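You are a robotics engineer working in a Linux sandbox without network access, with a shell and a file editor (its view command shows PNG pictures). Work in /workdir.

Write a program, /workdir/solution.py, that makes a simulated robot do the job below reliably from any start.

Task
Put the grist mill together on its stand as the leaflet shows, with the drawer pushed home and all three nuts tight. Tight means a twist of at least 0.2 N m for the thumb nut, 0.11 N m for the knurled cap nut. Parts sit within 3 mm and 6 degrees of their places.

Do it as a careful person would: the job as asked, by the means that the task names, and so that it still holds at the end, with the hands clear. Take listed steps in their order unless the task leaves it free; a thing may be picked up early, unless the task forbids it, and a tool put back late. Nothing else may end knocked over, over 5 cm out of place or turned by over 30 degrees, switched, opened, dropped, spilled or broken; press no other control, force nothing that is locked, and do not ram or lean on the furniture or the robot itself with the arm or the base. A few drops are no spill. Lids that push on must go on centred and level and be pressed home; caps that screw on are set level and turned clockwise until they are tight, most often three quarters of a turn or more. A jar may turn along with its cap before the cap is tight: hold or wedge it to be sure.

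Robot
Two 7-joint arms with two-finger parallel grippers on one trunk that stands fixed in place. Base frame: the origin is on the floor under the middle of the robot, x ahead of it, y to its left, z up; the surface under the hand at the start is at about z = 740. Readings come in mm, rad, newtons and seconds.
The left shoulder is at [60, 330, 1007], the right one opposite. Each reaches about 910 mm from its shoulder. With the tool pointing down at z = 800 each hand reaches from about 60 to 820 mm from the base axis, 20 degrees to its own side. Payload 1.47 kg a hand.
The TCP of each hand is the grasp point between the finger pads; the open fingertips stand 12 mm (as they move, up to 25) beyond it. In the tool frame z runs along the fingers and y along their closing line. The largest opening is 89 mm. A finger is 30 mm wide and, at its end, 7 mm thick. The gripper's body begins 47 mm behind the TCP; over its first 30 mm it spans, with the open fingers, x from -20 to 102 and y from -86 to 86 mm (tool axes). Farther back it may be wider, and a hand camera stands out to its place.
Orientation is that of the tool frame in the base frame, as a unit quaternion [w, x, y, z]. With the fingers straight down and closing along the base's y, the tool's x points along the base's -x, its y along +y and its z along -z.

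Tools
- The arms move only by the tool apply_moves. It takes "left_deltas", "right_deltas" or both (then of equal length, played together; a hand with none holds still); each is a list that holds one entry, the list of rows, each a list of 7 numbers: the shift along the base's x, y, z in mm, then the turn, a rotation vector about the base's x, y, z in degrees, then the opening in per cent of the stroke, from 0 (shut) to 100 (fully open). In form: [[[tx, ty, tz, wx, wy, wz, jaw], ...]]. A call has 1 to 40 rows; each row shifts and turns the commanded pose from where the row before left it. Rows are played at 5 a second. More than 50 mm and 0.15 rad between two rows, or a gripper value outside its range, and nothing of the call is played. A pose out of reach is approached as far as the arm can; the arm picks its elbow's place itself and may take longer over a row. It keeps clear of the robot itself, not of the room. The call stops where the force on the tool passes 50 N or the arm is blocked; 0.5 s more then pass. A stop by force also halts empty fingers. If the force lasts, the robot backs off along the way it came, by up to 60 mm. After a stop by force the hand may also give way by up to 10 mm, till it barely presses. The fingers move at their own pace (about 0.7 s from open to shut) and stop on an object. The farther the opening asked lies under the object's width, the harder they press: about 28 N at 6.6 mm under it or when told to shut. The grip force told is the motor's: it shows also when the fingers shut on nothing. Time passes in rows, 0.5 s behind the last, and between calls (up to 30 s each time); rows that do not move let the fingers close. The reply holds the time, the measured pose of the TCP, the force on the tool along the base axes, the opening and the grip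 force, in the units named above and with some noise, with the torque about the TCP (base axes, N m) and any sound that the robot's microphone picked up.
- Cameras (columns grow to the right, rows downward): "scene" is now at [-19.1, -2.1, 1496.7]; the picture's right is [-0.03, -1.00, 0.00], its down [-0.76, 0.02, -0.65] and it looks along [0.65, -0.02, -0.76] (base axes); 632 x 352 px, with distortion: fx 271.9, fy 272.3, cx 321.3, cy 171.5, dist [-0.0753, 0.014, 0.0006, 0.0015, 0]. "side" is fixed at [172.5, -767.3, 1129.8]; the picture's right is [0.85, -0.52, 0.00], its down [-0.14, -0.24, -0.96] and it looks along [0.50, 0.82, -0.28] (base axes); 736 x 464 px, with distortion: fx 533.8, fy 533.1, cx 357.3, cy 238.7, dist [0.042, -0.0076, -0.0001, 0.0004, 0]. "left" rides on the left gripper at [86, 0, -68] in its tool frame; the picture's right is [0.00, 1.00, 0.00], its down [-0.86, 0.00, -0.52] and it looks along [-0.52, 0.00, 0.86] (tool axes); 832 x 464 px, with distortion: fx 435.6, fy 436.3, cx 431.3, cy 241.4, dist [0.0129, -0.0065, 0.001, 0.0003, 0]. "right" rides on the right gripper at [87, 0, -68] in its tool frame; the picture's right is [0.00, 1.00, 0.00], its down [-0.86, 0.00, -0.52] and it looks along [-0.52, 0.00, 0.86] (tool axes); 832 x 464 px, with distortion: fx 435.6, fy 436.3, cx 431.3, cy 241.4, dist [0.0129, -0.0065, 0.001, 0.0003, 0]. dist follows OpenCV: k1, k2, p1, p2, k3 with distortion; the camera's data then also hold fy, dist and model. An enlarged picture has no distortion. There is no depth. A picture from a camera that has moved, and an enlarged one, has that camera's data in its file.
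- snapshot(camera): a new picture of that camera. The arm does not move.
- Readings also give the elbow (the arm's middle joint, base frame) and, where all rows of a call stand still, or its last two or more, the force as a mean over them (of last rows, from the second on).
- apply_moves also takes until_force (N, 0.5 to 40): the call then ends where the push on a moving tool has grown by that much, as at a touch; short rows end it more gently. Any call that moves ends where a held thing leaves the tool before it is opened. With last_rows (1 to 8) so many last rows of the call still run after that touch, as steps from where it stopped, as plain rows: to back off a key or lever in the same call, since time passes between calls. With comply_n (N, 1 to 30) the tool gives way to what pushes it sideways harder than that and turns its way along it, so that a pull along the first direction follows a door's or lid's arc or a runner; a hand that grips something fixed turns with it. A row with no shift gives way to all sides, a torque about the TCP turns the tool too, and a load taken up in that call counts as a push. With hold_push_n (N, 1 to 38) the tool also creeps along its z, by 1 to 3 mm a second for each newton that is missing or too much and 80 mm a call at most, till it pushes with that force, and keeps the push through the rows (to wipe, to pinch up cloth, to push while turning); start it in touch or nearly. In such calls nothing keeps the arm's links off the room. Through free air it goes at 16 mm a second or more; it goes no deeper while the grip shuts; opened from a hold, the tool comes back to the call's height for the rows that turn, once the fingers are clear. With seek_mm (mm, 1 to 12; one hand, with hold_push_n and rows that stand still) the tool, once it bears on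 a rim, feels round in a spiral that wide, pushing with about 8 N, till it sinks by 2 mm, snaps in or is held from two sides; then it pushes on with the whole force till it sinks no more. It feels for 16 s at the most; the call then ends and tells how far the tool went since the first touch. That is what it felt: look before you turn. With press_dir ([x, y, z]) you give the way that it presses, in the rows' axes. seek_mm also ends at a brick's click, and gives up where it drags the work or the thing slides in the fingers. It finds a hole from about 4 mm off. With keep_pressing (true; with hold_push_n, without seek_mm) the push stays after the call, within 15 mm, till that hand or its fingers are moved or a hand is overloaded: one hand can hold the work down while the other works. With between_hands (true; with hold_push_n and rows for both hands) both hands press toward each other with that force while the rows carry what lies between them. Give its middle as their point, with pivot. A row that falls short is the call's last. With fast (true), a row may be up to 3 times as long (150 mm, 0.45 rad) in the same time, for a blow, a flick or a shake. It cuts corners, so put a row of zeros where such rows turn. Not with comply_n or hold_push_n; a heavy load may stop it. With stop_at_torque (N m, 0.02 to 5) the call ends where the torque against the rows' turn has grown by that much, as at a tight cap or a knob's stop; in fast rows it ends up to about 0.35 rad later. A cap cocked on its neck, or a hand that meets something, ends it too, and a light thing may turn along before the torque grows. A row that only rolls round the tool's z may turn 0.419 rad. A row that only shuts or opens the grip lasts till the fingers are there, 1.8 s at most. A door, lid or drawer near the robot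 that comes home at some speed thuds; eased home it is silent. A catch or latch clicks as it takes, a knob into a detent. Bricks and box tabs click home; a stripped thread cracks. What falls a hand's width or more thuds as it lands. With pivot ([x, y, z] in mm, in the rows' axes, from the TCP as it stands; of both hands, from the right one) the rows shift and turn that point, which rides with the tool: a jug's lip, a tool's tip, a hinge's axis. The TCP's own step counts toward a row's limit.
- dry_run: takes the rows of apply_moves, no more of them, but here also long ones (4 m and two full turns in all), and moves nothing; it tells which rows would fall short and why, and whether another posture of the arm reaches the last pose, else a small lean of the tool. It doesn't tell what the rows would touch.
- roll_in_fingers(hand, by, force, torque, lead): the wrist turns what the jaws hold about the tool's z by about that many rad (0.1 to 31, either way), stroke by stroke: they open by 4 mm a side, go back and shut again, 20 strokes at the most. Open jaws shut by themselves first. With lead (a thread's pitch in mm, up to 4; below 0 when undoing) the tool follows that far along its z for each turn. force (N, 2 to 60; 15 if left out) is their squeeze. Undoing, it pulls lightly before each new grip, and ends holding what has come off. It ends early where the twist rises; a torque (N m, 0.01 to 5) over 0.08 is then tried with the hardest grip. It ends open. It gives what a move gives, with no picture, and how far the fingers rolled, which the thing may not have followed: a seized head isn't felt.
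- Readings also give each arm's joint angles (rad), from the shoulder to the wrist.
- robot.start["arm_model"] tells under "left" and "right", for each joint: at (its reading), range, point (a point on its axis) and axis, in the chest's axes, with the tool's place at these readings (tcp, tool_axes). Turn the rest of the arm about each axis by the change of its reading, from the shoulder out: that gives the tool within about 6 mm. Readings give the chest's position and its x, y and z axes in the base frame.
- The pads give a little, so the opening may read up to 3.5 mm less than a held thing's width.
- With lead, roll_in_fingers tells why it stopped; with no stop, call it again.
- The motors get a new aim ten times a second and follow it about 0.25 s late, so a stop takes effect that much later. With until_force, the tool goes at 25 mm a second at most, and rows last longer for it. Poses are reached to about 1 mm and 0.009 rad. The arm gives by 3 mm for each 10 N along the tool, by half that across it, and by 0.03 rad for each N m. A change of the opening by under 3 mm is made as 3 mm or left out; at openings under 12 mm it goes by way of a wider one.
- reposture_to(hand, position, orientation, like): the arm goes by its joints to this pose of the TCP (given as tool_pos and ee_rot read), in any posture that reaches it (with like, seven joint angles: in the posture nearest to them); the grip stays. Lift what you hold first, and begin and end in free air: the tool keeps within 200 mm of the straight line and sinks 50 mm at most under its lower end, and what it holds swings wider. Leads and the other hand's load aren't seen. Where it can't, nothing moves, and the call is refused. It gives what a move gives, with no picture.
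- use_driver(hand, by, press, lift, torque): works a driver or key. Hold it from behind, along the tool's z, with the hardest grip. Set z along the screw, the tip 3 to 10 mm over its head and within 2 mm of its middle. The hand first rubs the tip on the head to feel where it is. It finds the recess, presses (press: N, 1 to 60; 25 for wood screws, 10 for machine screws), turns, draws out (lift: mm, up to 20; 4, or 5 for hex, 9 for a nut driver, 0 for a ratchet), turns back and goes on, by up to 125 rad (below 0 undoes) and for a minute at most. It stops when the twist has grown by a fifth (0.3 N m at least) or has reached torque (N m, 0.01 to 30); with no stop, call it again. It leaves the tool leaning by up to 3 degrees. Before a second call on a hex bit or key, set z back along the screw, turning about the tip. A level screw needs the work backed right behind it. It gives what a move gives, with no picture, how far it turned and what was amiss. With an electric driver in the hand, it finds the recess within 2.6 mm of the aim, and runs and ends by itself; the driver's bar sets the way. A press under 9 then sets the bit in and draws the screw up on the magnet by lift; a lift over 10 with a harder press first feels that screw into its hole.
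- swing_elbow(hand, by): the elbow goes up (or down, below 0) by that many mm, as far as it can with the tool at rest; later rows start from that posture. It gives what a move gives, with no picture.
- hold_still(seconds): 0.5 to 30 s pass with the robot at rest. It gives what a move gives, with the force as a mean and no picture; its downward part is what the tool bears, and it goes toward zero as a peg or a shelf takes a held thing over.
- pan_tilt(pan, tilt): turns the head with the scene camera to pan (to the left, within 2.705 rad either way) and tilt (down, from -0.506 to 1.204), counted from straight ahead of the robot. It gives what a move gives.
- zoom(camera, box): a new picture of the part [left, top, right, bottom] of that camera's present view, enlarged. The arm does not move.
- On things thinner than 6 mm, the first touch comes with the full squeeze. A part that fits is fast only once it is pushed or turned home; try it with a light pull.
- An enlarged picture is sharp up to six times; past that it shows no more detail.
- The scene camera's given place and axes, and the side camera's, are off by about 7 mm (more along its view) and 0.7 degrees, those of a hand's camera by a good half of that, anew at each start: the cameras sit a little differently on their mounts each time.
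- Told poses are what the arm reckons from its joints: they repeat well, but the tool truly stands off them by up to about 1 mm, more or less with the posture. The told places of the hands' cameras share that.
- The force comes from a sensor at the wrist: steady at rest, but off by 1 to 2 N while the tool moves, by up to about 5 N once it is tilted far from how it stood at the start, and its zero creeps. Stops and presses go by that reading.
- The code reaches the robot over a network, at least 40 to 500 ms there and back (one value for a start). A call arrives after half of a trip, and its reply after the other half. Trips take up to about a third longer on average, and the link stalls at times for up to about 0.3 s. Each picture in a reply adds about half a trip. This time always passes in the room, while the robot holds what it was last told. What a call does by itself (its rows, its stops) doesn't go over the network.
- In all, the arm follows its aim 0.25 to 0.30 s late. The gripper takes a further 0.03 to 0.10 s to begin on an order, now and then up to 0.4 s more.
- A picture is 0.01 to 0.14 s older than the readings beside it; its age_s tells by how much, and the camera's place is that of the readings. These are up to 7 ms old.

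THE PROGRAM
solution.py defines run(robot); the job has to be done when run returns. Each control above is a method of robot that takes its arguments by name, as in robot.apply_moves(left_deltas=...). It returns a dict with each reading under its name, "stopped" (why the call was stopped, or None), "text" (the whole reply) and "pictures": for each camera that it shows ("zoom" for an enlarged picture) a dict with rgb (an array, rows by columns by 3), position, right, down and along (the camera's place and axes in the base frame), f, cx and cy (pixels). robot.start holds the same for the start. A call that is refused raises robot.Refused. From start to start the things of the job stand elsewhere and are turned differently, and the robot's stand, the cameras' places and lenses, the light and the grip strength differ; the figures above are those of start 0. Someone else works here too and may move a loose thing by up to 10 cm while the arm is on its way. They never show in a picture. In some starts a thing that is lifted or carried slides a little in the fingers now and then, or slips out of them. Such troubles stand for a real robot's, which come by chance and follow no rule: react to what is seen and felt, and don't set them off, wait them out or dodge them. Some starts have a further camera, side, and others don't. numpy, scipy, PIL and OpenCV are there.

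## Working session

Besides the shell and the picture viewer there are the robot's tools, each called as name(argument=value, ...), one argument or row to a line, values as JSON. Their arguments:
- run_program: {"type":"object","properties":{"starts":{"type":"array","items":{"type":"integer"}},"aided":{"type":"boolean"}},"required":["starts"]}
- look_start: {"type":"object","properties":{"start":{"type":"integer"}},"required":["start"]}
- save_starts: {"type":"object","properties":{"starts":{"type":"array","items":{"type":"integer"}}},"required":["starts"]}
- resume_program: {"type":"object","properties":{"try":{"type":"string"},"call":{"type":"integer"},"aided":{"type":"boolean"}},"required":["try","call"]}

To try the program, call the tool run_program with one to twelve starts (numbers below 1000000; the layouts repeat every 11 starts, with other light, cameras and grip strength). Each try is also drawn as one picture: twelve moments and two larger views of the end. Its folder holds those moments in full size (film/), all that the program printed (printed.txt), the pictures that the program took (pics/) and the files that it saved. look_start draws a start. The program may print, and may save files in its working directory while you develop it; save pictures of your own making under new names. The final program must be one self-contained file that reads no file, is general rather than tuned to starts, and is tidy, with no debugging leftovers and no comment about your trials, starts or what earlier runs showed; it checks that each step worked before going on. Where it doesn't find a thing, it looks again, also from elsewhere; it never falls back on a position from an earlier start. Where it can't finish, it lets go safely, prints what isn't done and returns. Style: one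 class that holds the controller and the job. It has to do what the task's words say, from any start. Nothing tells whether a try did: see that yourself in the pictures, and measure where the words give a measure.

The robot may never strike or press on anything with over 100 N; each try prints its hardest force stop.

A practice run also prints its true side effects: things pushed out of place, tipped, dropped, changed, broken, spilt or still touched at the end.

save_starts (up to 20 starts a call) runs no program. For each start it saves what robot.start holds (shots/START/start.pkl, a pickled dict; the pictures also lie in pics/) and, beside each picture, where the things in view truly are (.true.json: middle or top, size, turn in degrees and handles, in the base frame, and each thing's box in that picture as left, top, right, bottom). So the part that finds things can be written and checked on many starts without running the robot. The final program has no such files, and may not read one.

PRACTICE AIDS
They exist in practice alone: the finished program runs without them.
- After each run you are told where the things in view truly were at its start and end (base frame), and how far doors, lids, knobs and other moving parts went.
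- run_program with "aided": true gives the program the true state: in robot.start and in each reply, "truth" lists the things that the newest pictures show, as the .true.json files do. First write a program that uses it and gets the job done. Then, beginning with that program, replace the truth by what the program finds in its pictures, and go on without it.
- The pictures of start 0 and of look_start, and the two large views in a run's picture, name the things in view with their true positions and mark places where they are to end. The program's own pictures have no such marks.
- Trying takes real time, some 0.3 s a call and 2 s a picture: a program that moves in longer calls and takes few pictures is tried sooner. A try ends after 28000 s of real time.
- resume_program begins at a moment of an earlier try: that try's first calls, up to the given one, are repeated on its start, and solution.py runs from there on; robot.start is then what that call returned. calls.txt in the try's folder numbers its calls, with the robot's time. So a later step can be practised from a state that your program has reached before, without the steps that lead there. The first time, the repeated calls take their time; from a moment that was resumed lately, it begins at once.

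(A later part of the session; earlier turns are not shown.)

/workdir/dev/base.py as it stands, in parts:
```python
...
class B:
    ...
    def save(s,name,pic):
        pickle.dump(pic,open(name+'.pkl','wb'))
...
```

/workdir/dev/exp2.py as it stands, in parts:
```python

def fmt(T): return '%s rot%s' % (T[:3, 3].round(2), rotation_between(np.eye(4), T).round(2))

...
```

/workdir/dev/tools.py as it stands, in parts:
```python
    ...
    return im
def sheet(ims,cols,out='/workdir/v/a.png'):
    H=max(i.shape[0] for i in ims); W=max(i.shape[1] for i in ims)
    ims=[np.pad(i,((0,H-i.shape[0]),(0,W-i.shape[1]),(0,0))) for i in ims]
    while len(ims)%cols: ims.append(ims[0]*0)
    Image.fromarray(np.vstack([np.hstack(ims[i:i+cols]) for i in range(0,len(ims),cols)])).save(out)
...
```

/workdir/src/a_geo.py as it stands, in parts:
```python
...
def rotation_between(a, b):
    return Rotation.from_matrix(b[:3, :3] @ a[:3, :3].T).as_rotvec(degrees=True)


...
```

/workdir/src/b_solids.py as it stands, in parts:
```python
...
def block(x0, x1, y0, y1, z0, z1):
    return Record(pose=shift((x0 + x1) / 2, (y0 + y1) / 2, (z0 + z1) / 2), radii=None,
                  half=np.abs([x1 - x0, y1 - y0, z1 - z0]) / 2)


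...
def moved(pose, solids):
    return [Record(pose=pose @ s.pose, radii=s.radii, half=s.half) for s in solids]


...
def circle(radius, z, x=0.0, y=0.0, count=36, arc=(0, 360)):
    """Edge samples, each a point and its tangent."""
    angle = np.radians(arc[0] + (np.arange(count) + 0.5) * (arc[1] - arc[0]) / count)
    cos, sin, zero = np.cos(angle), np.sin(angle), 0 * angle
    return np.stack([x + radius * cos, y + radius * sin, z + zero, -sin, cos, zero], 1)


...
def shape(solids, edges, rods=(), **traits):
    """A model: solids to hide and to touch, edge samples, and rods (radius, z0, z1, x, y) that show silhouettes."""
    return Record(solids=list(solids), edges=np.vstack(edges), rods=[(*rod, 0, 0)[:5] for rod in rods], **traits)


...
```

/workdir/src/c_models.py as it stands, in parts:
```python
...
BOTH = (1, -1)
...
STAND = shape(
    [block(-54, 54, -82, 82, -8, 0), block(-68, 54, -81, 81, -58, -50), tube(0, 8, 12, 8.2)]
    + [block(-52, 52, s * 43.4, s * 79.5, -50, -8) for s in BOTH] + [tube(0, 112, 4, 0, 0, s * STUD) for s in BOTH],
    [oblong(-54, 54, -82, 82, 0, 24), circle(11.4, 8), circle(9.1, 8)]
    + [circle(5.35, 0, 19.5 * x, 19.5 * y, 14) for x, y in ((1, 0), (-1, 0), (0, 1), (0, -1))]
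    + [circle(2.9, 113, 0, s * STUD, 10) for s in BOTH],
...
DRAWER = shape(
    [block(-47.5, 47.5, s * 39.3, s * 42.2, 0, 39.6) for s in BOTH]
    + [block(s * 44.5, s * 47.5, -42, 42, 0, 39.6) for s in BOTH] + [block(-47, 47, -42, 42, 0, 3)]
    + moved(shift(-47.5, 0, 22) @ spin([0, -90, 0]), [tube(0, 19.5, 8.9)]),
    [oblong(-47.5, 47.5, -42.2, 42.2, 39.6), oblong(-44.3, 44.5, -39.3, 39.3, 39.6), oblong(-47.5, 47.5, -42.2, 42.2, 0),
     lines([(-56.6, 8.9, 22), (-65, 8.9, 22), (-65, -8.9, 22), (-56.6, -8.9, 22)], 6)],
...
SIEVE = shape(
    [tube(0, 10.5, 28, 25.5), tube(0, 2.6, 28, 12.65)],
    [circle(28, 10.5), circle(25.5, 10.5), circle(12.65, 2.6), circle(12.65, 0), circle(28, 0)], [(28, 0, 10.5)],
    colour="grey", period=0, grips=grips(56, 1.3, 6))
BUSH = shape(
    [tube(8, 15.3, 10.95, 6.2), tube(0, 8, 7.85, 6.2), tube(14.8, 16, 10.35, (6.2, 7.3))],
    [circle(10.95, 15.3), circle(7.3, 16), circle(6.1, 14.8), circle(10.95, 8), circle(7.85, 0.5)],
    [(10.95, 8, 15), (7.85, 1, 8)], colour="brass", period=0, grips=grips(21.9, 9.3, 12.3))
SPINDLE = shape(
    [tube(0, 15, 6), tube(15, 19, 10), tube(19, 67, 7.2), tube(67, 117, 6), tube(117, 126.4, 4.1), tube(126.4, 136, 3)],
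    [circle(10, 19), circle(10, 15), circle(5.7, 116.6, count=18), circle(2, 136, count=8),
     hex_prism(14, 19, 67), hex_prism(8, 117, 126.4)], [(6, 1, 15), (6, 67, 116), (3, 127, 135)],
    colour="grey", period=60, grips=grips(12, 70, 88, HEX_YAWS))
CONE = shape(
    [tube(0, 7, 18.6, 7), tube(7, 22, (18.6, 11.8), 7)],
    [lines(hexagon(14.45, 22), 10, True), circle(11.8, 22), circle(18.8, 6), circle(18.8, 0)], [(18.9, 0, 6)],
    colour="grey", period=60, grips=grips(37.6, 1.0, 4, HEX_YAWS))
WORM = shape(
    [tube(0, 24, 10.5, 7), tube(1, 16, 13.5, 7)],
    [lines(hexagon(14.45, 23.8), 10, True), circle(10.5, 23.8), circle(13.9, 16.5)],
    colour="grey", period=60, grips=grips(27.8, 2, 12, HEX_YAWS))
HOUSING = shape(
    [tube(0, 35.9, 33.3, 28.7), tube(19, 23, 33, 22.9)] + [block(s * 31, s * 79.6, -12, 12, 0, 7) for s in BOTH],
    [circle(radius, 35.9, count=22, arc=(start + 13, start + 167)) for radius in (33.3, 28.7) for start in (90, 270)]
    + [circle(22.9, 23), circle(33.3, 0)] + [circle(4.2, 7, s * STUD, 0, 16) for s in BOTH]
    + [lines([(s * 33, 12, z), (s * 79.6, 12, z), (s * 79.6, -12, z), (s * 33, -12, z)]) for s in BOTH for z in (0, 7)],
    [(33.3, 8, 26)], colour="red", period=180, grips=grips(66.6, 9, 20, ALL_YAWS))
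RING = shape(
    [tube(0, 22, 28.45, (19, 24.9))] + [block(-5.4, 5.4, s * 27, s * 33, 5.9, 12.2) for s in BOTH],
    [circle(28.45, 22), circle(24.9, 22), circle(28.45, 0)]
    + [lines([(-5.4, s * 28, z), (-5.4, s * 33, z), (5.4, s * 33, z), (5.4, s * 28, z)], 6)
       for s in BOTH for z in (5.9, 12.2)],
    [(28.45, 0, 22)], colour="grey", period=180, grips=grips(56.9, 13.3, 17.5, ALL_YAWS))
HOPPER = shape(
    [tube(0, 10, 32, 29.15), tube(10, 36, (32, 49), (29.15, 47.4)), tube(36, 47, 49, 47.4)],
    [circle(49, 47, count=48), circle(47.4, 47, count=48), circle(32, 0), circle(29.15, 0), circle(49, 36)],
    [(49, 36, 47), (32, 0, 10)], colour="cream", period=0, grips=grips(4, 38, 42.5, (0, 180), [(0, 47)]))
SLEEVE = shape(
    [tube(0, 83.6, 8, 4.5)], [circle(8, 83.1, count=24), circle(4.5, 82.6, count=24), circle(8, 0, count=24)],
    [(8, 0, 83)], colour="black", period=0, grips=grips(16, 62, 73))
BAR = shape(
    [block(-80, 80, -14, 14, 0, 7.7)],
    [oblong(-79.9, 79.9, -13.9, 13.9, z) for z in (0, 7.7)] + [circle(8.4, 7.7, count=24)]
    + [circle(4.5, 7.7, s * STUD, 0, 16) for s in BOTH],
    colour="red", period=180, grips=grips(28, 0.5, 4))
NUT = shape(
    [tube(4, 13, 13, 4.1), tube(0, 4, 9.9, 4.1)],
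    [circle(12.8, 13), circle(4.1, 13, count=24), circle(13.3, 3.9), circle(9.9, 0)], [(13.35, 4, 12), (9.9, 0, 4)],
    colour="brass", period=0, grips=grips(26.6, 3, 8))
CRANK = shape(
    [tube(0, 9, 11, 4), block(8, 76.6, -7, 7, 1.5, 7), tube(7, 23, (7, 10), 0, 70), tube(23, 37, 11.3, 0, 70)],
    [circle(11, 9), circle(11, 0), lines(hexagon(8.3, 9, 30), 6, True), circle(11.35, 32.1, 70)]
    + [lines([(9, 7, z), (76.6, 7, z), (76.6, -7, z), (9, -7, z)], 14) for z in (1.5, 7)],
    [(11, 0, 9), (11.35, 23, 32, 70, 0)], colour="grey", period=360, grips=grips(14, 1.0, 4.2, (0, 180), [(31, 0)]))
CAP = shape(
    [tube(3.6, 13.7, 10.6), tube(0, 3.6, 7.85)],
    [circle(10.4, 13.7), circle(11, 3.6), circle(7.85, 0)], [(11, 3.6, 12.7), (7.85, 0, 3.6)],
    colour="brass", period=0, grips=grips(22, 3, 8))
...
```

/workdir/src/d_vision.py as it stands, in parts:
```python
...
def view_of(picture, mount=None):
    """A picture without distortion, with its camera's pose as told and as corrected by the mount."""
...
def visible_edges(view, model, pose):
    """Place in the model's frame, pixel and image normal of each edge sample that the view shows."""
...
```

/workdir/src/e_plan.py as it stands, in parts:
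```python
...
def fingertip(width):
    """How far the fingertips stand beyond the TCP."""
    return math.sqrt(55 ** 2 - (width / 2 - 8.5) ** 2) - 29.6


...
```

```bash
cd /workdir; grep -v "joints allow" runs/009_start0/printed.txt | sed 's/; the commanded pose is now the measured one//; s/(the readings are from after the stop)//' | cut -c1-250 | head -120
```

```text
PLAN drawer left lean 0 cost 1.5
#1 t5 repos r  -> [399.5, -329.8, 1090.2] w89.0 F[-0.3, -0.7, 0.1] M[0.11, -0.04, 0.04] el-332.0 j7 0.01 
#2 t6 apply l[0. 0. 0. 0. 0. 0.]  -> [359.2, 157.0, 1087.2] w16.3 F[-0.1, 0.0, 0.1] M[-0.01, -0.01, 0.0] el418.0 j7 -2.45 
#3 t13 repos l  -> [522.0, 265.3, 844.5] w16.3 F[0.1, -0.1, 0.3] M[0.01, 0.02, 0.01] el316.0 j7 2.07 
#4 zoom left
  measure drawer_pre [ 1.46 -0.71  0.  ] rot[-0.   -0.   -0.07] score 0.73
#5 t15 apply l[  0.2  -2.  -19.5  -0.1  -0.2  -0.3]  -> [522.7, 263.2, 825.3] w16.3 F[0.0, 0.5, 0.0] M[-0.06, -0.01, 0.01] el314.0 j7 2.06 
#6 t16 apply l[-0.5  0.1 -0.3  0.3  0.1  0.3]  -> [522.4, 262.7, 825.5] w16.3 F[0.0, 0.1, -0.1] M[-0.02, 0.0, 0.01] el314.0 j7 2.08 
#7 t18 apply l[-0.2  0.6 -0.5 -0.   0.2 -0.1]  -> [522.3, 263.6, 824.3] w16.3 F[-0.2, 0.1, 0.1] M[-0.01, -0.03, 0.0] el314.0 j7 2.07 
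#8 t19 apply l[-0.1 -0.3  0.7 -0.   0.2 -0.1]  -> [521.4, 263.6, 825.5] w16.3 F[0.0, 0.2, 0.2] M[-0.03, 0.0, 0.0] el314.0 j7 2.06 
#9 t22 apply l[  0.8  -0.3 -40.5  -0.1  -0.2   0.3] {'until_force': 6} -> [522.4, 262.8, 784.6] w16.3 F[-0.2, -0.2, -0.1] M[0.03, -0.03, 0.01] el310.0 j7 2.07 
#10 t23 apply l[-0.2  0.5  0.4 -0.2  0.1 -0.1]  -> [522.4, 262.7, 784.9] w16.3 F[-0.1, -0.3, 0.0] M[0.03, -0.02, 0.01] el311.0 j7 2.06 
#11 t24 apply l[-0.2  0.6  0.1  0.4 -0.4 -0.1]  -> [522.3, 263.7, 784.8] w16.3 F[0.0, 0.0, 0.1] M[0.0, 0.01, 0.01] el310.0 j7 2.06 
#12 t26 apply l[-0.1 -0.4  0.2 -0.2  0.1  0.3]  -> [522.4, 263.0, 786.0] w16.3 F[-0.2, -0.1, 0.2] M[0.0, -0.03, 0.0] el310.0 j7 2.07 
#13 t27 apply l[-0.2  0.3 -1.  -0.   0.2 -0.1]  -> [522.3, 263.3, 784.8] w16.3 F[-0.2, -0.1, -0.2] M[0.01, -0.04, 0.0] el310.0 j7 2.07 
#14 t28 apply l[0. 0. 0. 0. 0. 0.]  -> [522.3, 263.3, 784.9] w3.8 F[-0.2, 0.1, -0.1] M[-0.01, -0.04, 0.02] el310.0 j7 2.07 
  off centre [ 0.01 -0.14 -0.05]
#15 zoom left
  in hand drawer_shut [-1.01  0.55  0.46 -0.21 -0.82 -0.28] score 0.64
#16 t31 apply l[ 0.  0. 60.  0.  0.  0.]  -> [521.5, 263.6, 844.1] w3.8 F[0.1, 0.0, -0.8] M[0.0, 0.06, 0.0] el315.0 j7 2.07 
#17 t38 repos l  -> [426.9, -9.8, 883.3] w3.8 F[0.1, 0.2, -0.4] M[-0.07, 0.04, 0.0] el260.0 j7 -2.37 
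#18 t39 repos l  -> [491.1, -70.2, 842.9] w3.8 F[0.1, -0.1, -1.0] M[-0.02, 0.03, 0.0] el199.0 j7 -2.39 
#19 t41 apply l[  5.2   0.1 -49.    0.2   0.1  -0.2]  -> [499.9, -72.6, 807.2] w3.8 F[-1.8, 2.9, 18.7] M[0.08, 0.26, -0.01] el189.0 j7 -2.40 
#20 t42 apply l[ -3.6   2.5 -13.3   0.3   0.4   0.4]  -> [500.4, -72.5, 800.3] w3.8 F[0.8, 1.2, 25.6] M[0.0, 0.0, 0.04] el189.0 j7 -2.39 
#21 t43 apply l[-4.1  2.4 -6.4  0.8  0.9 -0.3]  -> [498.9, -72.2, 795.5] w3.8 F[6.0, -2.9, 24.4] M[-0.13, -0.15, 0.02] el187.0 j7 -2.39 
#22 t45 apply l[-2.6  2.1 -1.6  0.4  0.4 -0.2]  -> [495.7, -71.3, 794.2] w3.8 F[5.1, -3.4, 24.0] M[-0.17, -0.08, 0.02] el187.0 j7 -2.39 
#23 zoom left
  in hand drawer_held [-0.35 -0.32  0.41 -0.5  -1.56  0.1 ] score 0.27
#24 snapshot left
  stand None score 0.00 0
#25 t48 apply l[55.6  1.2 -0.3 -0.2 -0.   0.2] {'until_force': 8} -> [498.7, -70.2, 793.3] w3.8 F[0.2, 0.3, -0.1] M[-0.04, 0.02, 0.01] el187.0 j7 -2.40 stopped in row 2 (left hand): the force on the tool changed by as much as was asked; the commanded
  HEIGHT [-101.02    0.12    0.5 ] rot[ 0.3   0.72 -0.13]
#26 t49 apply l[0. 0. 0. 0. 0. 0.]  -> [498.6, -70.4, 793.3] w14.7 F[0.0, -0.2, 0.2] M[0.03, 0.01, 0.01] el187.0 j7 -2.40 
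#27 t51 apply l[ 0.  0. 50.  0.  0.  0.]  -> [499.1, -69.5, 844.3] w14.7 F[0.2, -0.1, 0.0] M[0.02, 0.03, 0.01] el200.0 j7 -2.39 
#28 t52 apply l[0. 0. 0. 0. 0. 0.]  -> [499.2, -69.7, 844.0] w0.0 F[-0.1, 0.0, 0.1] M[0.0, 0.0, 0.02] el199.0 j7 -2.39 
#29 t54 apply l[-16.9  40.3  -7.2  -0.5  -0.7   0.1]  -> [481.8, -29.9, 836.8] w0.0 F[0.0, 0.1, 0.3] M[-0.02, 0.0, 0.0] el223.0 j7 -2.42 
#30 t56 apply l[  0.4   0.5 -50.    0.1   0.5   0. ]  -> [486.7, -31.4, 818.3] w0.0 F[-0.7, 1.3, 3.1] M[-0.03, 0.0, 0.02] el216.0 j7 -2.45 stopped in row 3 (left hand): the force on the tool passed its limit at 58 N 
#31 t58 apply l[ 65.6   2.  -31.5   0.9   0.1   0.2] {'until_force': 12} -> [492.1, -34.0, 818.4] w0.0 F[-0.4, 0.2, 0.7] M[0.0, -0.05, 0.0] el215.0 j7 -2.46 stopped in row 4 (left hand): the force on the tool changed by as much as was asked; the comm
  pushed to [ 50.15  -4.6  -31.6 ] rot[1.15 0.   0.46]
#32 t66 apply l[ 65.1   4.6 -31.6   1.1  -0.    0.5] {'until_force': 15} -> [554.9, -31.8, 785.7] w0.0 F[-8.4, 1.0, 3.5] M[0.02, 0.09, 0.02] el198.0 j7 -2.51 
  pushed to [-12.65  -2.4    1.1 ] rot[0.11 0.34 0.23]
#33 t68 apply l[-27.6   2.4   1.1   0.1  -0.3   0.2]  -> [531.9, -27.0, 786.6] w0.0 F[-0.3, 0.1, -0.1] M[-0.01, -0.03, 0.0] el204.0 j7 -2.48 
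#34 t70 apply l[ 0.  0. 70.  0.  0.  0.]  -> [531.5, -27.0, 855.8] w0.0 F[0.1, -0.1, 0.2] M[0.01, 0.02, 0.01] el216.0 j7 -2.49 
#35 snapshot left
  TRUTH [{'name': 'grits drawer', 'centre': [516.0, -37.0, 776.0], 'size': [85.0, 115.0, 40.0], 'yaw': -90.0, 'tilt': 14, 'foot_top_z': [746.0, 805.0]}]
PLAN sieve ring left lean 0 cost 5.7
#36 t74 apply l[0. 0. 0. 0. 0. 0.]  -> [531.6, -27.2, 855.8] w70.1 F[0.1, -0.1, -0.1] M[0.02, 0.02, 0.01] el216.0 j7 -2.49 
#37 t76 repos l  -> [460.7, 26.4, 1006.5] w70.1 F[0.3, -0.2, 0.0] M[0.02, 0.06, 0.0] el285.0 j7 -2.48 
     TEXT ['stops so far: 1, the hardest at 58 N']
#38 t83 repos l  -> [719.1, 438.1, 823.1] w70.1 F[0.2, -0.2, -0.1] M[0.02, 0.04, 0.0] el297.0 j7 2.17 
     TEXT ['stops so far: 1, the hardest at 58 N']
#39 zoom left
  measure sieve ring_pre [ 0.43 -0.18  0.  ] rot[ 0. -0. -0.] score 0.83
#40 t85 apply l[  1.   -0.6 -20.    0.1   0.1   0. ]  -> [720.5, 437.2, 802.6] w70.1 F[0.1, -0.1, 0.1] M[0.0, 0.01, 0.02] el297.0 j7 2.16 
#41 t86 apply l[-0.4  0.3  0.5  0.1  0.1  0.1]  -> [720.6, 437.8, 803.7] w70.1 F[-0.3, -0.2, 0.1] M[0.02, -0.04, 0.01] el295.0 j7 2.17 
#42 t87 apply l[-0.5 -0.3 -0.6 -0.4  0.1 -0.3]  -> [719.3, 437.4, 802.4] w70.1 F[0.0, -0.1, 0.4] M[0.01, 0.01, 0.01] el297.0 j7 2.16 
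#43 t89 apply l[ 0.8  0.1  0.7  0.1 -0.5  0.2]  -> [720.6, 436.8, 803.9] w70.1 F[-0.1, 0.0, 0.1] M[0.0, -0.02, 0.0] el297.0 j7 2.16 
#44 t91 apply l[ -0.5   0.7 -40.8   0.1   0.1   0.3] {'until_force': 6} -> [720.1, 438.3, 762.8] w70.1 F[-0.2, -0.4, 0.1] M[0.06, -0.03, 0.0] el297.0 j7 2.16 
#45 t93 apply l[-0.  -0.8  0.3  0.1 -0.  -0.3]  -> [719.9, 437.3, 762.8] w70.1 F[0.0, 0.1, 0.1] M[-0.02, 0.0, 0.01] el295.0 j7 2.15 
#46 t94 apply l[ 0.2  0.2  0.3 -0.4 -0.   0.3]  -> [720.1, 437.1, 762.9] w70.1 F[0.1, 0.0, -0.3] M[-0.01, 0.01, 0.01] el297.0 j7 2.15 
#47 t95 apply l[-0.   0.4  0.2  0.1  0.1  0.2]  -> [720.1, 437.1, 763.0] w70.1 F[0.1, -0.1, 0.2] M[0.0, 0.01, 0.0] el297.0 j7 2.16 
#48 t96 apply l[-0.   0.4  0.1  0.1  0.1 -0.3]  -> [719.9, 438.0, 763.8] w70.1 F[-0.1, -0.1, -0.1] M[0.02, -0.02, 0.01] el297.0 j7 2.15 
#49 t98 apply l[0. 0. 0. 0. 0. 0.]  -> [719.8, 438.3, 763.8] w55.7 F[0.0, 0.4, 0.3] M[-0.05, 0.03, 0.01] el297.0 j7 2.15 
  off centre [-0.63 -0.52  0.67]
#50 zoom left
  in hand sieve ring_shut [ 0.48  0.18 -0.28 -0.32  0.25  0.  ] score 0.82
#51 t101 apply l[ 0.  0. 60.  0.  0.  0.]  -> [719.4, 438.7, 823.5] w55.7 F[-0.2, 0.1, -0.6] M[-0.02, -0.03, 0.02] el299.0 j7 2.17 
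#52 t106 repos l  -> [543.7, 24.8, 993.9] w55.7 F[0.2, -0.2, 0.0] M[0.02, 0.02, 0.01] el256.0 j7 -1.51 
     TEXT ['stops so far: 1, the hardest at 58 N']
#53 t108 repos l  -> [628.9, -29.6, 842.9] w55.7 F[0.1, 0.0, 0.2] M[0.0, 0.0, 0.0] el198.0 j7 -1.51 
     TEXT ['stops so far: 1, the hardest at 58 N']
#54 zoom left
  in hand sieve ring_held [-0.87 -0.06  0.33  0.   -0.25 -0.  ] score 0.33
#55 snapshot left
  stand [-2.07 -0.76 -0.39 -0.06  0.01 -0.02] score 0.88 147
#56 t112 apply l[ -0.5  -0.3 -10.3   0.1  -0.1  -0.4]  -> [628.3, -29.5, 833.5] w55.7 F[0.3, 0.1, -0.2] M[-0.02, 0.05, 0.01] el197.0 j7 -1.52 
#57 t113 apply l[ 0.1 -0.4 -0.9  0.1 -0.1  0.1]  -> [628.2, -29.7, 832.5] w55.7 F[0.3, -0.1, -0.3] M[0.02, 0.06, 0.0] el197.0 j7 -1.52 
#58 t114 apply l[ 0.2 -0.2  0.1  0.1 -0.1  0.1]  -> [628.7, -30.6, 833.2] w55.7 F[0.1, 0.1, -0.5] M[-0.01, 0.02, 0.01] el197.0 j7 -1.52 
#59 t115 apply l[-0.3  0.7 -0.6  0.   0.4  0.1]  -> [628.9, -29.5, 832.5] w55.7 F[0.1, -0.1, -0.4] M[0.01, 0.02, 0.0] el197.0 j7 -1.51 
#60 t117 apply l[ -0.5  -0.4 -14.9   0.1  -0.1  -0.4] {'until_force': 7} -> [628.6, -29.9, 821.8] w55.7 F[0.9, 0.1, 4.6] M[0.08, 0.09, -0.01] el196.0 j7 -1.52 
  HEIGHT [ 0.14 -0.19  0.2 ] rot[-0.16 -0.04  0.01]
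#61 t118 hold_ r {'seconds': 0.5} -> [399.7, -329.8, 1090.2] w89.0 F[0.0, -0.4, 0.1] M[0.06, 0.02, 0.02] el-332.0 j7 0.01 
     TEXT ['stops so far: 1, the hardest at 58 N']
#62 t120 apply l[0. 0. 0. 0. 0. 0.]  -> [628.7, -30.0, 821.9] w60.8 F[-0.1, 0.0, 0.5] M[-0.01, -0.01, 0.02] el196.0 j7 -1.52 
#63 t122 apply l[ 0.  0. 12.  0.  0.  0.]  -> [627.4, -30.0, 829.1] w60.8 F[0.2, 0.0, 0.4] M[0.01, 0.03, 0.0] el197.0 j7 -1.52 
#64 t123 apply l[0. 0. 0. 0. 0. 0.]  -> [627.6, -30.1, 829.2] w69.4 F[-0.1, 0.2, 0.1] M[-0.03, -0.01, 0.0] el196.0 j7 -1.51 
#65 t124 apply l[ 0.  0. 13.  0.  0.  0.]  -> [627.2, -29.8, 841.4] w69.4 F[0.2, -0.1, 0.0] M[0.0, 0.03, 0.02] el197.0 j7 -1.51 
#66 zoom left
  measure sieve ring_after [-2.02  1.04  0.  ] rot[ 0. -0. -0.] score 0.73
  TRUTH [('sieve ring', [628.0, -31.0, 803.0], 174.0, 0, [798.0, 809.0])]
PLAN lower bush right lean 0 cost 0.4
#67 t130 repos l  -> [399.9, 330.3, 1090.2] w69.4 F[0.6, -0.4, 0.6] M[0.06, 0.11, 0.05] el328.0 j7 -0.01 
     TEXT ['stops so far: 1, the hardest at 58 N']
#68 t132 apply r[0. 0. 0. 0. 0. 0.]  -> [399.8, -329.9, 1090.1] w35.8 F[0.3, -0.7, 0.2] M[0.1, 0.05, 0.04] el-332.0 j7 0.01 
#69 t134 repos r  -> [495.2, -315.1, 834.6] w35.8 F[0.7, -0.2, 0.5] M[0.03, 0.09, 0.0] el-328.0 j7 0.56 
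     TEXT ['stops so far: 1, the hardest at 58 N']
#70 zoom right
  measure lower bush_pre [ 0.51 -0.25  0.  ] rot[ 0. -0. -0.] score 0.87
#71 t136 apply r[ -0.8  -0.1 -20.    0.1  -0.1  -0.3]  -> [494.2, -316.1, 814.6] w35.8 F[0.4, 0.0, 0.5] M[0.01, 0.06, 0.0] el-328.0 j7 0.56 
#72 t137 apply r[ 0.2  0.9  0.  -0.   0.   0.3]  -> [493.9, -314.7, 814.5] w35.8 F[0.3, -0.1, 0.4] M[0.01, 0.05, 0.0] el-328.0 j7 0.57 
#73 t139 apply r[ 0.5 -0.5  0.1  0.   0.1  0.3]  -> [495.1, -315.1, 814.4] w35.8 F[0.4, -0.1, 0.2] M[0.01, 0.06, 0.0] el-328.0 j7 0.56 
#74 t140 apply r[-0.7 -0.1  0.2  0.   0.1 -0.3]  -> [493.8, -316.1, 815.4] w35.8 F[0.3, 0.1, 0.3] M[-0.02, 0.05, 0.0] el-328.0 j7 0.56 
#75 t143 apply r[  0.6   0.9 -40.8  -0.    0.    0.2] {'until_force': 6} -> [494.2, -314.3, 773.6] w35.8 F[0.3, 0.0, 0.4] M[0.0, 0.06, -0.01] el-327.0 j7 0.57 
#76 t144 apply r[ 0.2 -0.9  1.  -0.   0.   0.2]  -> [494.1, -315.5, 774.9] w35.8 F[0.4, 0.0, 0.3] M[0.0, 0.07, 0.0] el-328.0 j7 0.56 
#77 t145 apply r[ 0.3  0.3 -0.3  0.   0.1 -0.3]  -> [495.1, -315.1, 774.7] w35.8 F[0.6, 0.1, 0.3] M[-0.01, 0.09, 0.0] el-327.0 j7 0.57 
#78 t147 apply r[-0.7 -0.1 -0.1 -0.   0.   0.2]  -> [494.1, -315.1, 775.0] w35.8 F[0.4, 0.0, 0.1] M[0.01, 0.07, 0.0] el-327.0 j7 0.57 
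#79 t148 apply r[0. 0. 0. 0. 0. 0.]  -> [494.1, -315.1, 774.9] w21.8 F[0.5, 0.1, 0.3] M[0.0, 0.07, 0.0] el-327.0 j7 0.57 
  off centre [ 0.31 -0.03  0.25]
#80 zoom right
  in hand lower bush_shut [ 0.12 -0.92 -0.33  0.32 -0.23  0.  ] score 0.80
#81 t150 apply r[ 0.  0. 60.  0.  0.  0.]  -> [493.4, -315.4, 834.9] w21.8 F[0.4, 0.0, 0.0] M[0.01, 0.07, -0.01] el-328.0 j7 0.56 
#82 t154 repos r  -> [543.1, -74.1, 1008.2] w21.8 F[0.3, -0.2, 0.2] M[0.03, 0.05, 0.0] el-274.0 j7 2.58 
     TEXT ['stops so far: 1, the hardest at 58 N']
#83 t156 repos r  -> [628.6, -29.3, 857.9] w21.8 F[0.4, 0.1, 0.0] M[-0.03, 0.08, 0.0] el-223.0 j7 2.57 
     TEXT ['stops so far: 1, the hardest at 58 N']
#84 zoom right
  in hand lower bush_held [-0.6  -0.24 -1.16  0.39 -0.39  0.  ] score 0.82
#85 snapshot right
  stand [ 0.25  0.52  0.1  -0.13 -0.03 -0.03] score 0.85 170
#86 t159 apply r[  0.3   0.2 -14.2  -0.1  -0.1  -0.4]  -> [629.4, -29.3, 844.8] w21.8 F[0.7, -0.1, 0.5] M[0.01, 0.09, 0.0] el-221.0 j7 2.58 
```

View /workdir/runs/009_start0/film.png

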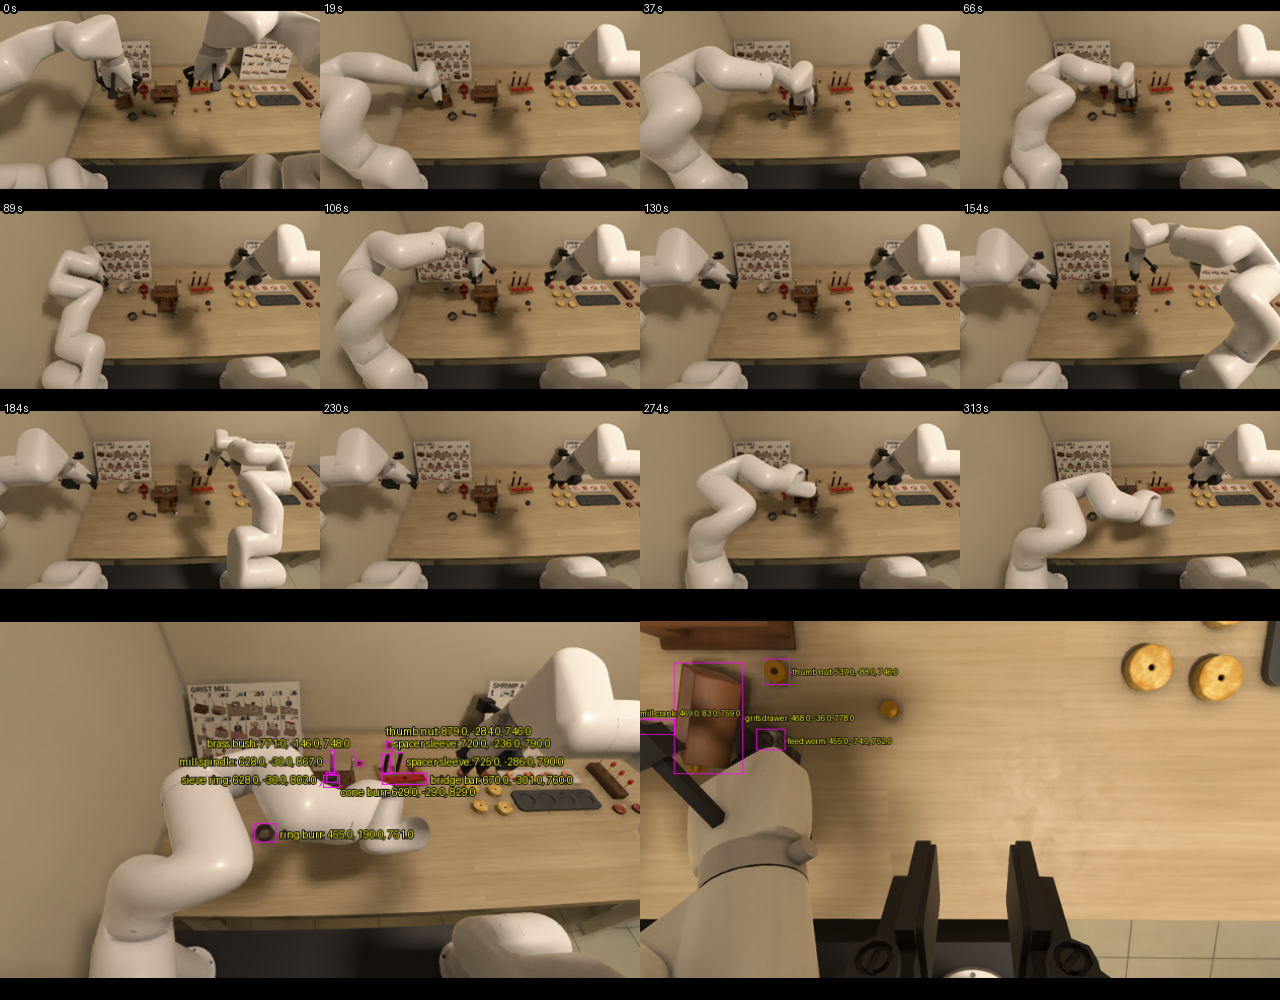

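```bash
cd /workdir; grep -v "joints allow\|stops so far" runs/009_start0/printed.txt | sed 's/; the commanded pose is now the measured one//; s/(the readings are from after the stop)//' | awk '/#89 /,/#164 /' | grep -v "apply .\[ *-\?[01]\.[0-9 ]* *-\?[01]\.[0-9 ]* *-\?[01]\.[0-9 ]* .*\]  ->" | cut -c1-230; grep "joints allow" runs/009_start0/printed.txt | head -2
```

```text
#89 t164 hold_ r {'seconds': 0.5} -> [628.6, -28.8, 832.8] w21.8 F[0.2, 0.0, 0.5] M[0.02, 0.06, 0.0] el-220.0 j7 2.58 
#91 t166 apply r[ 0.  0. 12.  0.  0.  0.]  -> [627.8, -29.4, 844.4] w26.2 F[0.7, -0.2, 0.0] M[0.03, 0.12, 0.0] el-221.0 j7 2.58 
#93 t169 apply r[ 0.  0. 16.  0.  0.  0.]  -> [628.3, -28.6, 860.3] w35.5 F[0.4, -0.1, 0.2] M[0.02, 0.07, 0.0] el-222.0 j7 2.58 
#94 zoom right
  measure lower bush_after [1.   0.25 0.  ] rot[ 0. -0. -0.] score 0.77
  TRUTH [('sieve ring', [629.0, -30.0, 803.0], 174.0, 0, [798.0, 809.0]), ('brass bush', [628.0, -30.0, 806.0], -132.0, 0, [798.0, 814.0])]
PLAN spindle right lean 0 cost 0.0
#96 t174 repos r  -> [628.3, -28.7, 1061.2] w25.6 F[0.2, 0.0, 0.5] M[-0.01, 0.05, -0.01] el-217.0 j7 2.58 
#97 t177 repos r  -> [732.2, -343.5, 903.3] w25.6 F[0.3, -0.2, 0.4] M[0.03, 0.05, 0.0] el-333.0 j7 1.97 
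#98 zoom right
  measure spindle_pre [0.48 0.09 0.  ] rot[-0.    0.    0.55] score 0.77
#99 t180 apply r[  0.2  -0.8 -20.   -0.1  -0.1   0.7]  -> [732.4, -345.7, 884.2] w25.6 F[0.1, -0.1, 0.4] M[0.02, 0.03, -0.01] el-334.0 j7 1.95 
#103 t187 apply r[  0.1  -0.4 -39.9   0.4  -0.4  -0.5] {'until_force': 6} -> [732.2, -344.8, 843.3] w25.6 F[0.4, -0.2, 0.3] M[0.03, 0.06, 0.0] el-333.0 j7 1.95 
  off centre [ 0.62 -0.44 -1.15]
#109 zoom right
  in hand spindle_shut [-0.22 -0.44 -0.41 -0.03  0.36  0.33] score 0.85
#111 t198 repos r  -> [732.8, -343.6, 951.3] w12.2 F[0.3, 0.0, -1.2] M[0.01, 0.05, -0.01] el-332.0 j7 1.95 
#112 t201 repos r  -> [629.2, -30.3, 973.7] w12.2 F[0.3, -0.2, -1.3] M[0.04, 0.05, 0.0] el-228.0 j7 2.58 
#113 t204 repos r  -> [628.6, -29.1, 925.0] w12.2 F[0.3, -0.3, -1.2] M[0.05, 0.06, 0.0] el-226.0 j7 2.58 
#114 zoom right
  in hand spindle_held [-0.2  -0.63 -0.22 -0.37 -0.02  0.44] score 0.82
#115 snapshot right
  stand [ 0.39  0.47 -0.13 -0.12  0.    0.  ] score 0.84 141
#116 t206 apply r[  0.5   0.2 -14.    0.2   0.2   0. ]  -> [629.0, -29.0, 911.3] w12.2 F[0.4, -0.1, -1.1] M[0.03, 0.06, 0.0] el-225.0 j7 2.57 
#120 t212 apply r[  0.1  -0.2 -22.2   0.1   0.3  -0.5] {'until_force': 7} -> [629.3, -28.2, 892.7] w12.2 F[0.0, -0.6, 3.4] M[-0.04, 0.01, 0.0] el-223.0 j7 2.57 
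  HEIGHT [ 0.56  0.01 -0.3 ] rot[-0.1   0.08 -0.07]
#121 t214 hold_ r {'seconds': 0.5} -> [629.2, -28.1, 892.7] w12.2 F[0.1, -0.6, 3.5] M[-0.03, 0.02, 0.0] el-223.0 j7 2.57 
#123 t217 apply r[ 0.  0. 12.  0.  0.  0.]  -> [628.5, -28.7, 901.4] w17.3 F[0.0, 0.0, 0.2] M[0.02, 0.04, 0.0] el-224.0 j7 2.57 
#126 zoom right
  measure spindle_after [ 0.54  0.1  -0.  ] rot[-0.   -0.   -0.47] score 0.75
  TRUTH [('sieve ring', [629.0, -30.0, 803.0], 174.0, 0, [798.0, 809.0]), ('brass bush', [628.0, -30.0, 806.0], -131.0, 0, [798.0, 814.0]), ('mill spindle', [628.0, -30.0, 867.0], -91.0, 0, [799.0, 935.0])]
PLAN cone burr left lean -48 cost 4.4
#127 t226 repos r  -> [629.1, -28.0, 1040.6] w25.9 F[0.4, 0.1, 0.1] M[-0.02, 0.08, 0.0] el-220.0 j7 2.57 
#128 t230 repos r  -> [400.0, -330.0, 1090.7] w25.9 F[0.1, -0.5, 0.2] M[0.07, 0.04, 0.04] el-331.0 j7 0.00 
#130 t235 repos l  -> [550.2, -312.2, 828.1] w51.5 F[-0.2, 0.2, 0.1] M[0.06, 0.09, -0.02] el132.0 j7 -0.43 
#131 zoom left
  measure cone burr_pre [-0.95  3.3  -0.  ] rot[-0.    0.   -0.18] score 0.64
#132 t238 apply l[ -2.1  -1.9 -19.6   0.1  -0.   -0.3]  -> [548.4, -313.3, 808.9] w51.5 F[0.0, 0.2, -0.2] M[0.05, 0.1, -0.06] el128.0 j7 -0.43 
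#135 t243 apply l[ -0.2  -0.1 -39.9   0.2   0.1   0.2] {'until_force': 6} -> [548.3, -314.3, 768.8] w51.5 F[0.0, 0.1, -0.3] M[0.03, 0.1, -0.05] el124.0 j7 -0.45 
  off centre [ 0.39 -0.07 -0.12]
#141 zoom left
  in hand cone burr_shut [0.15 1.4  0.05 0.24 1.43 0.35] score 0.33
#143 t256 repos l  -> [621.4, -29.2, 1028.4] w38.1 F[0.2, 0.1, -1.1] M[0.02, 0.08, 0.04] el244.0 j7 1.33 
#144 t258 repos l  -> [621.5, -29.3, 977.9] w38.1 F[0.2, -0.1, -1.3] M[0.03, 0.06, 0.06] el231.0 j7 1.47 
#145 zoom left
  in hand cone burr_held [-0.04 -0.23  0.64 -0.04  1.79 -0.02] score 0.22
#146 snapshot left
  stand [-1.21 -0.6  -0.41  0.06  0.05 -0.17] score 0.54 63
#147 t261 apply l[ -0.8  -0.2 -11.    0.3  -0.3  -0.1]  -> [620.4, -29.3, 967.2] w38.1 F[0.1, 0.1, -0.6] M[0.0, 0.11, 0.03] el228.0 j7 1.52 
#148 t265 apply l[  0.3  -0.2 -69.3   0.2   0.3   0. ] {'until_force': 6} -> [619.8, -29.8, 897.6] w38.1 F[0.0, 0.2, -0.9] M[0.0, 0.07, 0.03] el203.0 j7 1.74 
#153 t274 apply l[  0.8   0.7 -55.2   0.1  -0.2   0.1] {'until_force': 7} -> [620.5, -30.0, 845.4] w38.1 F[-2.2, -1.1, 0.5] M[-0.04, 0.18, 0.02] el181.0 j7 1.93 stopped in row 12 (left hand): the force on the tool changed by as mu
  HEIGHT [ 0.21  0.41 -0.5 ] rot[-0.2  -0.01 -0.07]
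#154 t275 hold_ r {'seconds': 0.5} -> [400.0, -330.0, 1090.6] w25.9 F[0.0, -0.5, 0.1] M[0.06, 0.02, 0.03] el-331.0 j7 0.00 
#156 t278 apply l[ 0.  0. 12.  0.  0.  0.]  -> [621.6, -28.7, 857.3] w43.2 F[0.1, -0.1, 0.2] M[0.03, 0.07, 0.06] el187.0 j7 1.89 
#158 t282 apply l[  0.   0. 122.   0.   0.   0.]  -> [621.2, -28.4, 978.5] w51.8 F[-0.3, 0.4, 0.1] M[-0.02, 0.03, -0.01] el232.0 j7 1.48 
#159 zoom left
  measure cone burr_after [0.76 3.7  0.  ] rot[0.   0.   0.27] score 0.45
  TRUTH [('sieve ring', [629.0, -30.0, 803.0], 174.0, 0, [798.0, 809.0]), ('brass bush', [628.0, -30.0, 806.0], -130.0, 0, [798.0, 814.0]), ('mill spindle', [628.0, -30.0, 867.0], -90.0, 0, [799.0, 935.0]), ('cone burr', [629.0, -
PLAN feed worm left lean -48 cost 4.4
#161 t288 repos l  -> [476.1, -78.3, 830.2] w41.9 F[0.0, 0.1, 0.3] M[-0.06, 0.02, 0.07] el130.0 j7 2.20 
#162 zoom left
  measure feed worm_pre [-3.94  2.53  0.  ] rot[ 0.   -0.   -0.14] score 0.12
#163 t290 apply l[  4.7   0.6 -20.2   0.   -0.1  -0.1]  -> [478.7, -78.2, 813.9] w43.2 F[-5.5, 2.6, 8.7] M[0.18, 0.1, 0.22] el123.0 j7 2.22 
#164 t291 apply l[ 2.1  0.5 -3.9 -0.4  0.2 -0.4]  -> [479.1, -78.6, 813.4] w44.5 F[-11.1, 4.0, 15.7] M[0.47, 0.15, 0.37] el123.0 j7 2.21 
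     TEXT ["left joints allow a turn about the tool's z of: [1.745, -6.283]"]
     TEXT ["left joints allow a turn about the tool's z of: [5.76, -1.047]"]
```

```bash
cd /workdir; cat > dev/lib.py <<'E'
import glob, sys, pickle, time, json, os, re
for f in sorted(glob.glob('/workdir/src/[a-g]_*.py')): exec(compile(open(f).read(), f, 'exec'))
from PIL import Image
np.set_printoptions(precision=2, suppress=True, linewidth=200)
def fmt(T): return '%s rot%s' % (T[:3, 3].round(2), rotation_between(np.eye(4), T).round(2))
def load(f, mount=None):
    p = pickle.load(open(f, 'rb')); v = view_of(p, p.get('mount') if mount is None else mount); v.pic = p; v.name = f.split('/')[-1][:-4]; v.hand = p.get('hand')
    if 'w' in p:
        g = p['w']; v.screens = moved(p['tool'], [block(-16, 16, s * (g / 2 - .5), s * (g / 2 + 14), -50, fingertip(g) + 1) for s in BOTH])
    return v
def overlay(v, items, crop=None, size=None, colours=((0,255,0),(255,0,255),(0,200,255))):
    im = v.rgb.astype(float); im = (255 * np.clip(im / np.percentile(im, 99), 0, 1) ** 0.7).astype(np.uint8).copy()
    P = [visible_edges(v, m, pose)[1] for m, pose in items]; A = np.array([[1., 0, 0], [0, 1, 0]])
    if crop:
        px = np.vstack(P) if P else []
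        c, r = ((px.max(0) + px.min(0)) / 2, (px.max(0) - px.min(0)).max() / 2 * 1.15 + 20) if len(px) else (np.array(im.shape[1::-1]) / 2, 232)
        k = crop / 2 / r; A = np.array([[k, 0, crop / 2 - c[0] * k], [0, k, crop / 2 - c[1] * k]]); size = (crop, crop)
    elif size: A = A * size[0] / im.shape[1]
    if size:
        if A[0,0] < .8: im = cv2.GaussianBlur(im, (0,0), .4 / A[0,0])
        im = cv2.warpAffine(im, A, size, flags=cv2.INTER_LINEAR)
    for i, px in enumerate(P):
        for p in px @ A[:, :2].T + A[:, 2]: cv2.circle(im, (int(p[0] * 16), int(p[1] * 16)), 12, colours[i % len(colours)], -1, cv2.LINE_AA, 4)
    im = np.rot90(im, 2).copy(); cv2.putText(im, getattr(v, 'name', ''), (4, 14), 0, 0.45, (255, 255, 0), 1)
    return im
def sheet(ims, cols, out='/workdir/v/a.png'):
    H = max(i.shape[0] for i in ims); W = max(i.shape[1] for i in ims)
    ims = [np.pad(i, ((0, H - i.shape[0]), (0, W - i.shape[1]), (0, 0))) for i in ims]
    while len(ims) % cols: ims.append(ims[0] * 0)
    Image.fromarray(np.vstack([np.hstack(ims[i:i + cols]) for i in range(0, len(ims), cols)])).save(out)
KINDS = dict(drawer=DRAWER, sieve=SIEVE, bush=BUSH, spindle=SPINDLE, cone=CONE, worm=WORM, housing=HOUSING, ring=RING, hopper=HOPPER, sleeve=SLEEVE, bar=BAR, cap=CAP, nut=NUT, crank=CRANK)
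def kind_of(name): return next(k for n, k in KINDS.items() if n in name)
E
cat > /tmp/v.py <<'E'
exec(open('/workdir/dev/lib.py').read())
ims=[]
for f in sorted(glob.glob('runs/009_start0/*.pkl')):
    v=load(f)
    if 'pose' in v.pic and 'drawer' not in f and 'worm' not in f: ims.append(overlay(v,[(kind_of(v.name),v.pic['pose'])]+([(STAND,v.pic['stand'])] if 'stand' in v.name else []),crop=380))
sheet(ims,5)
E
python3 /tmp/v.py
```

```text
(no output)
```

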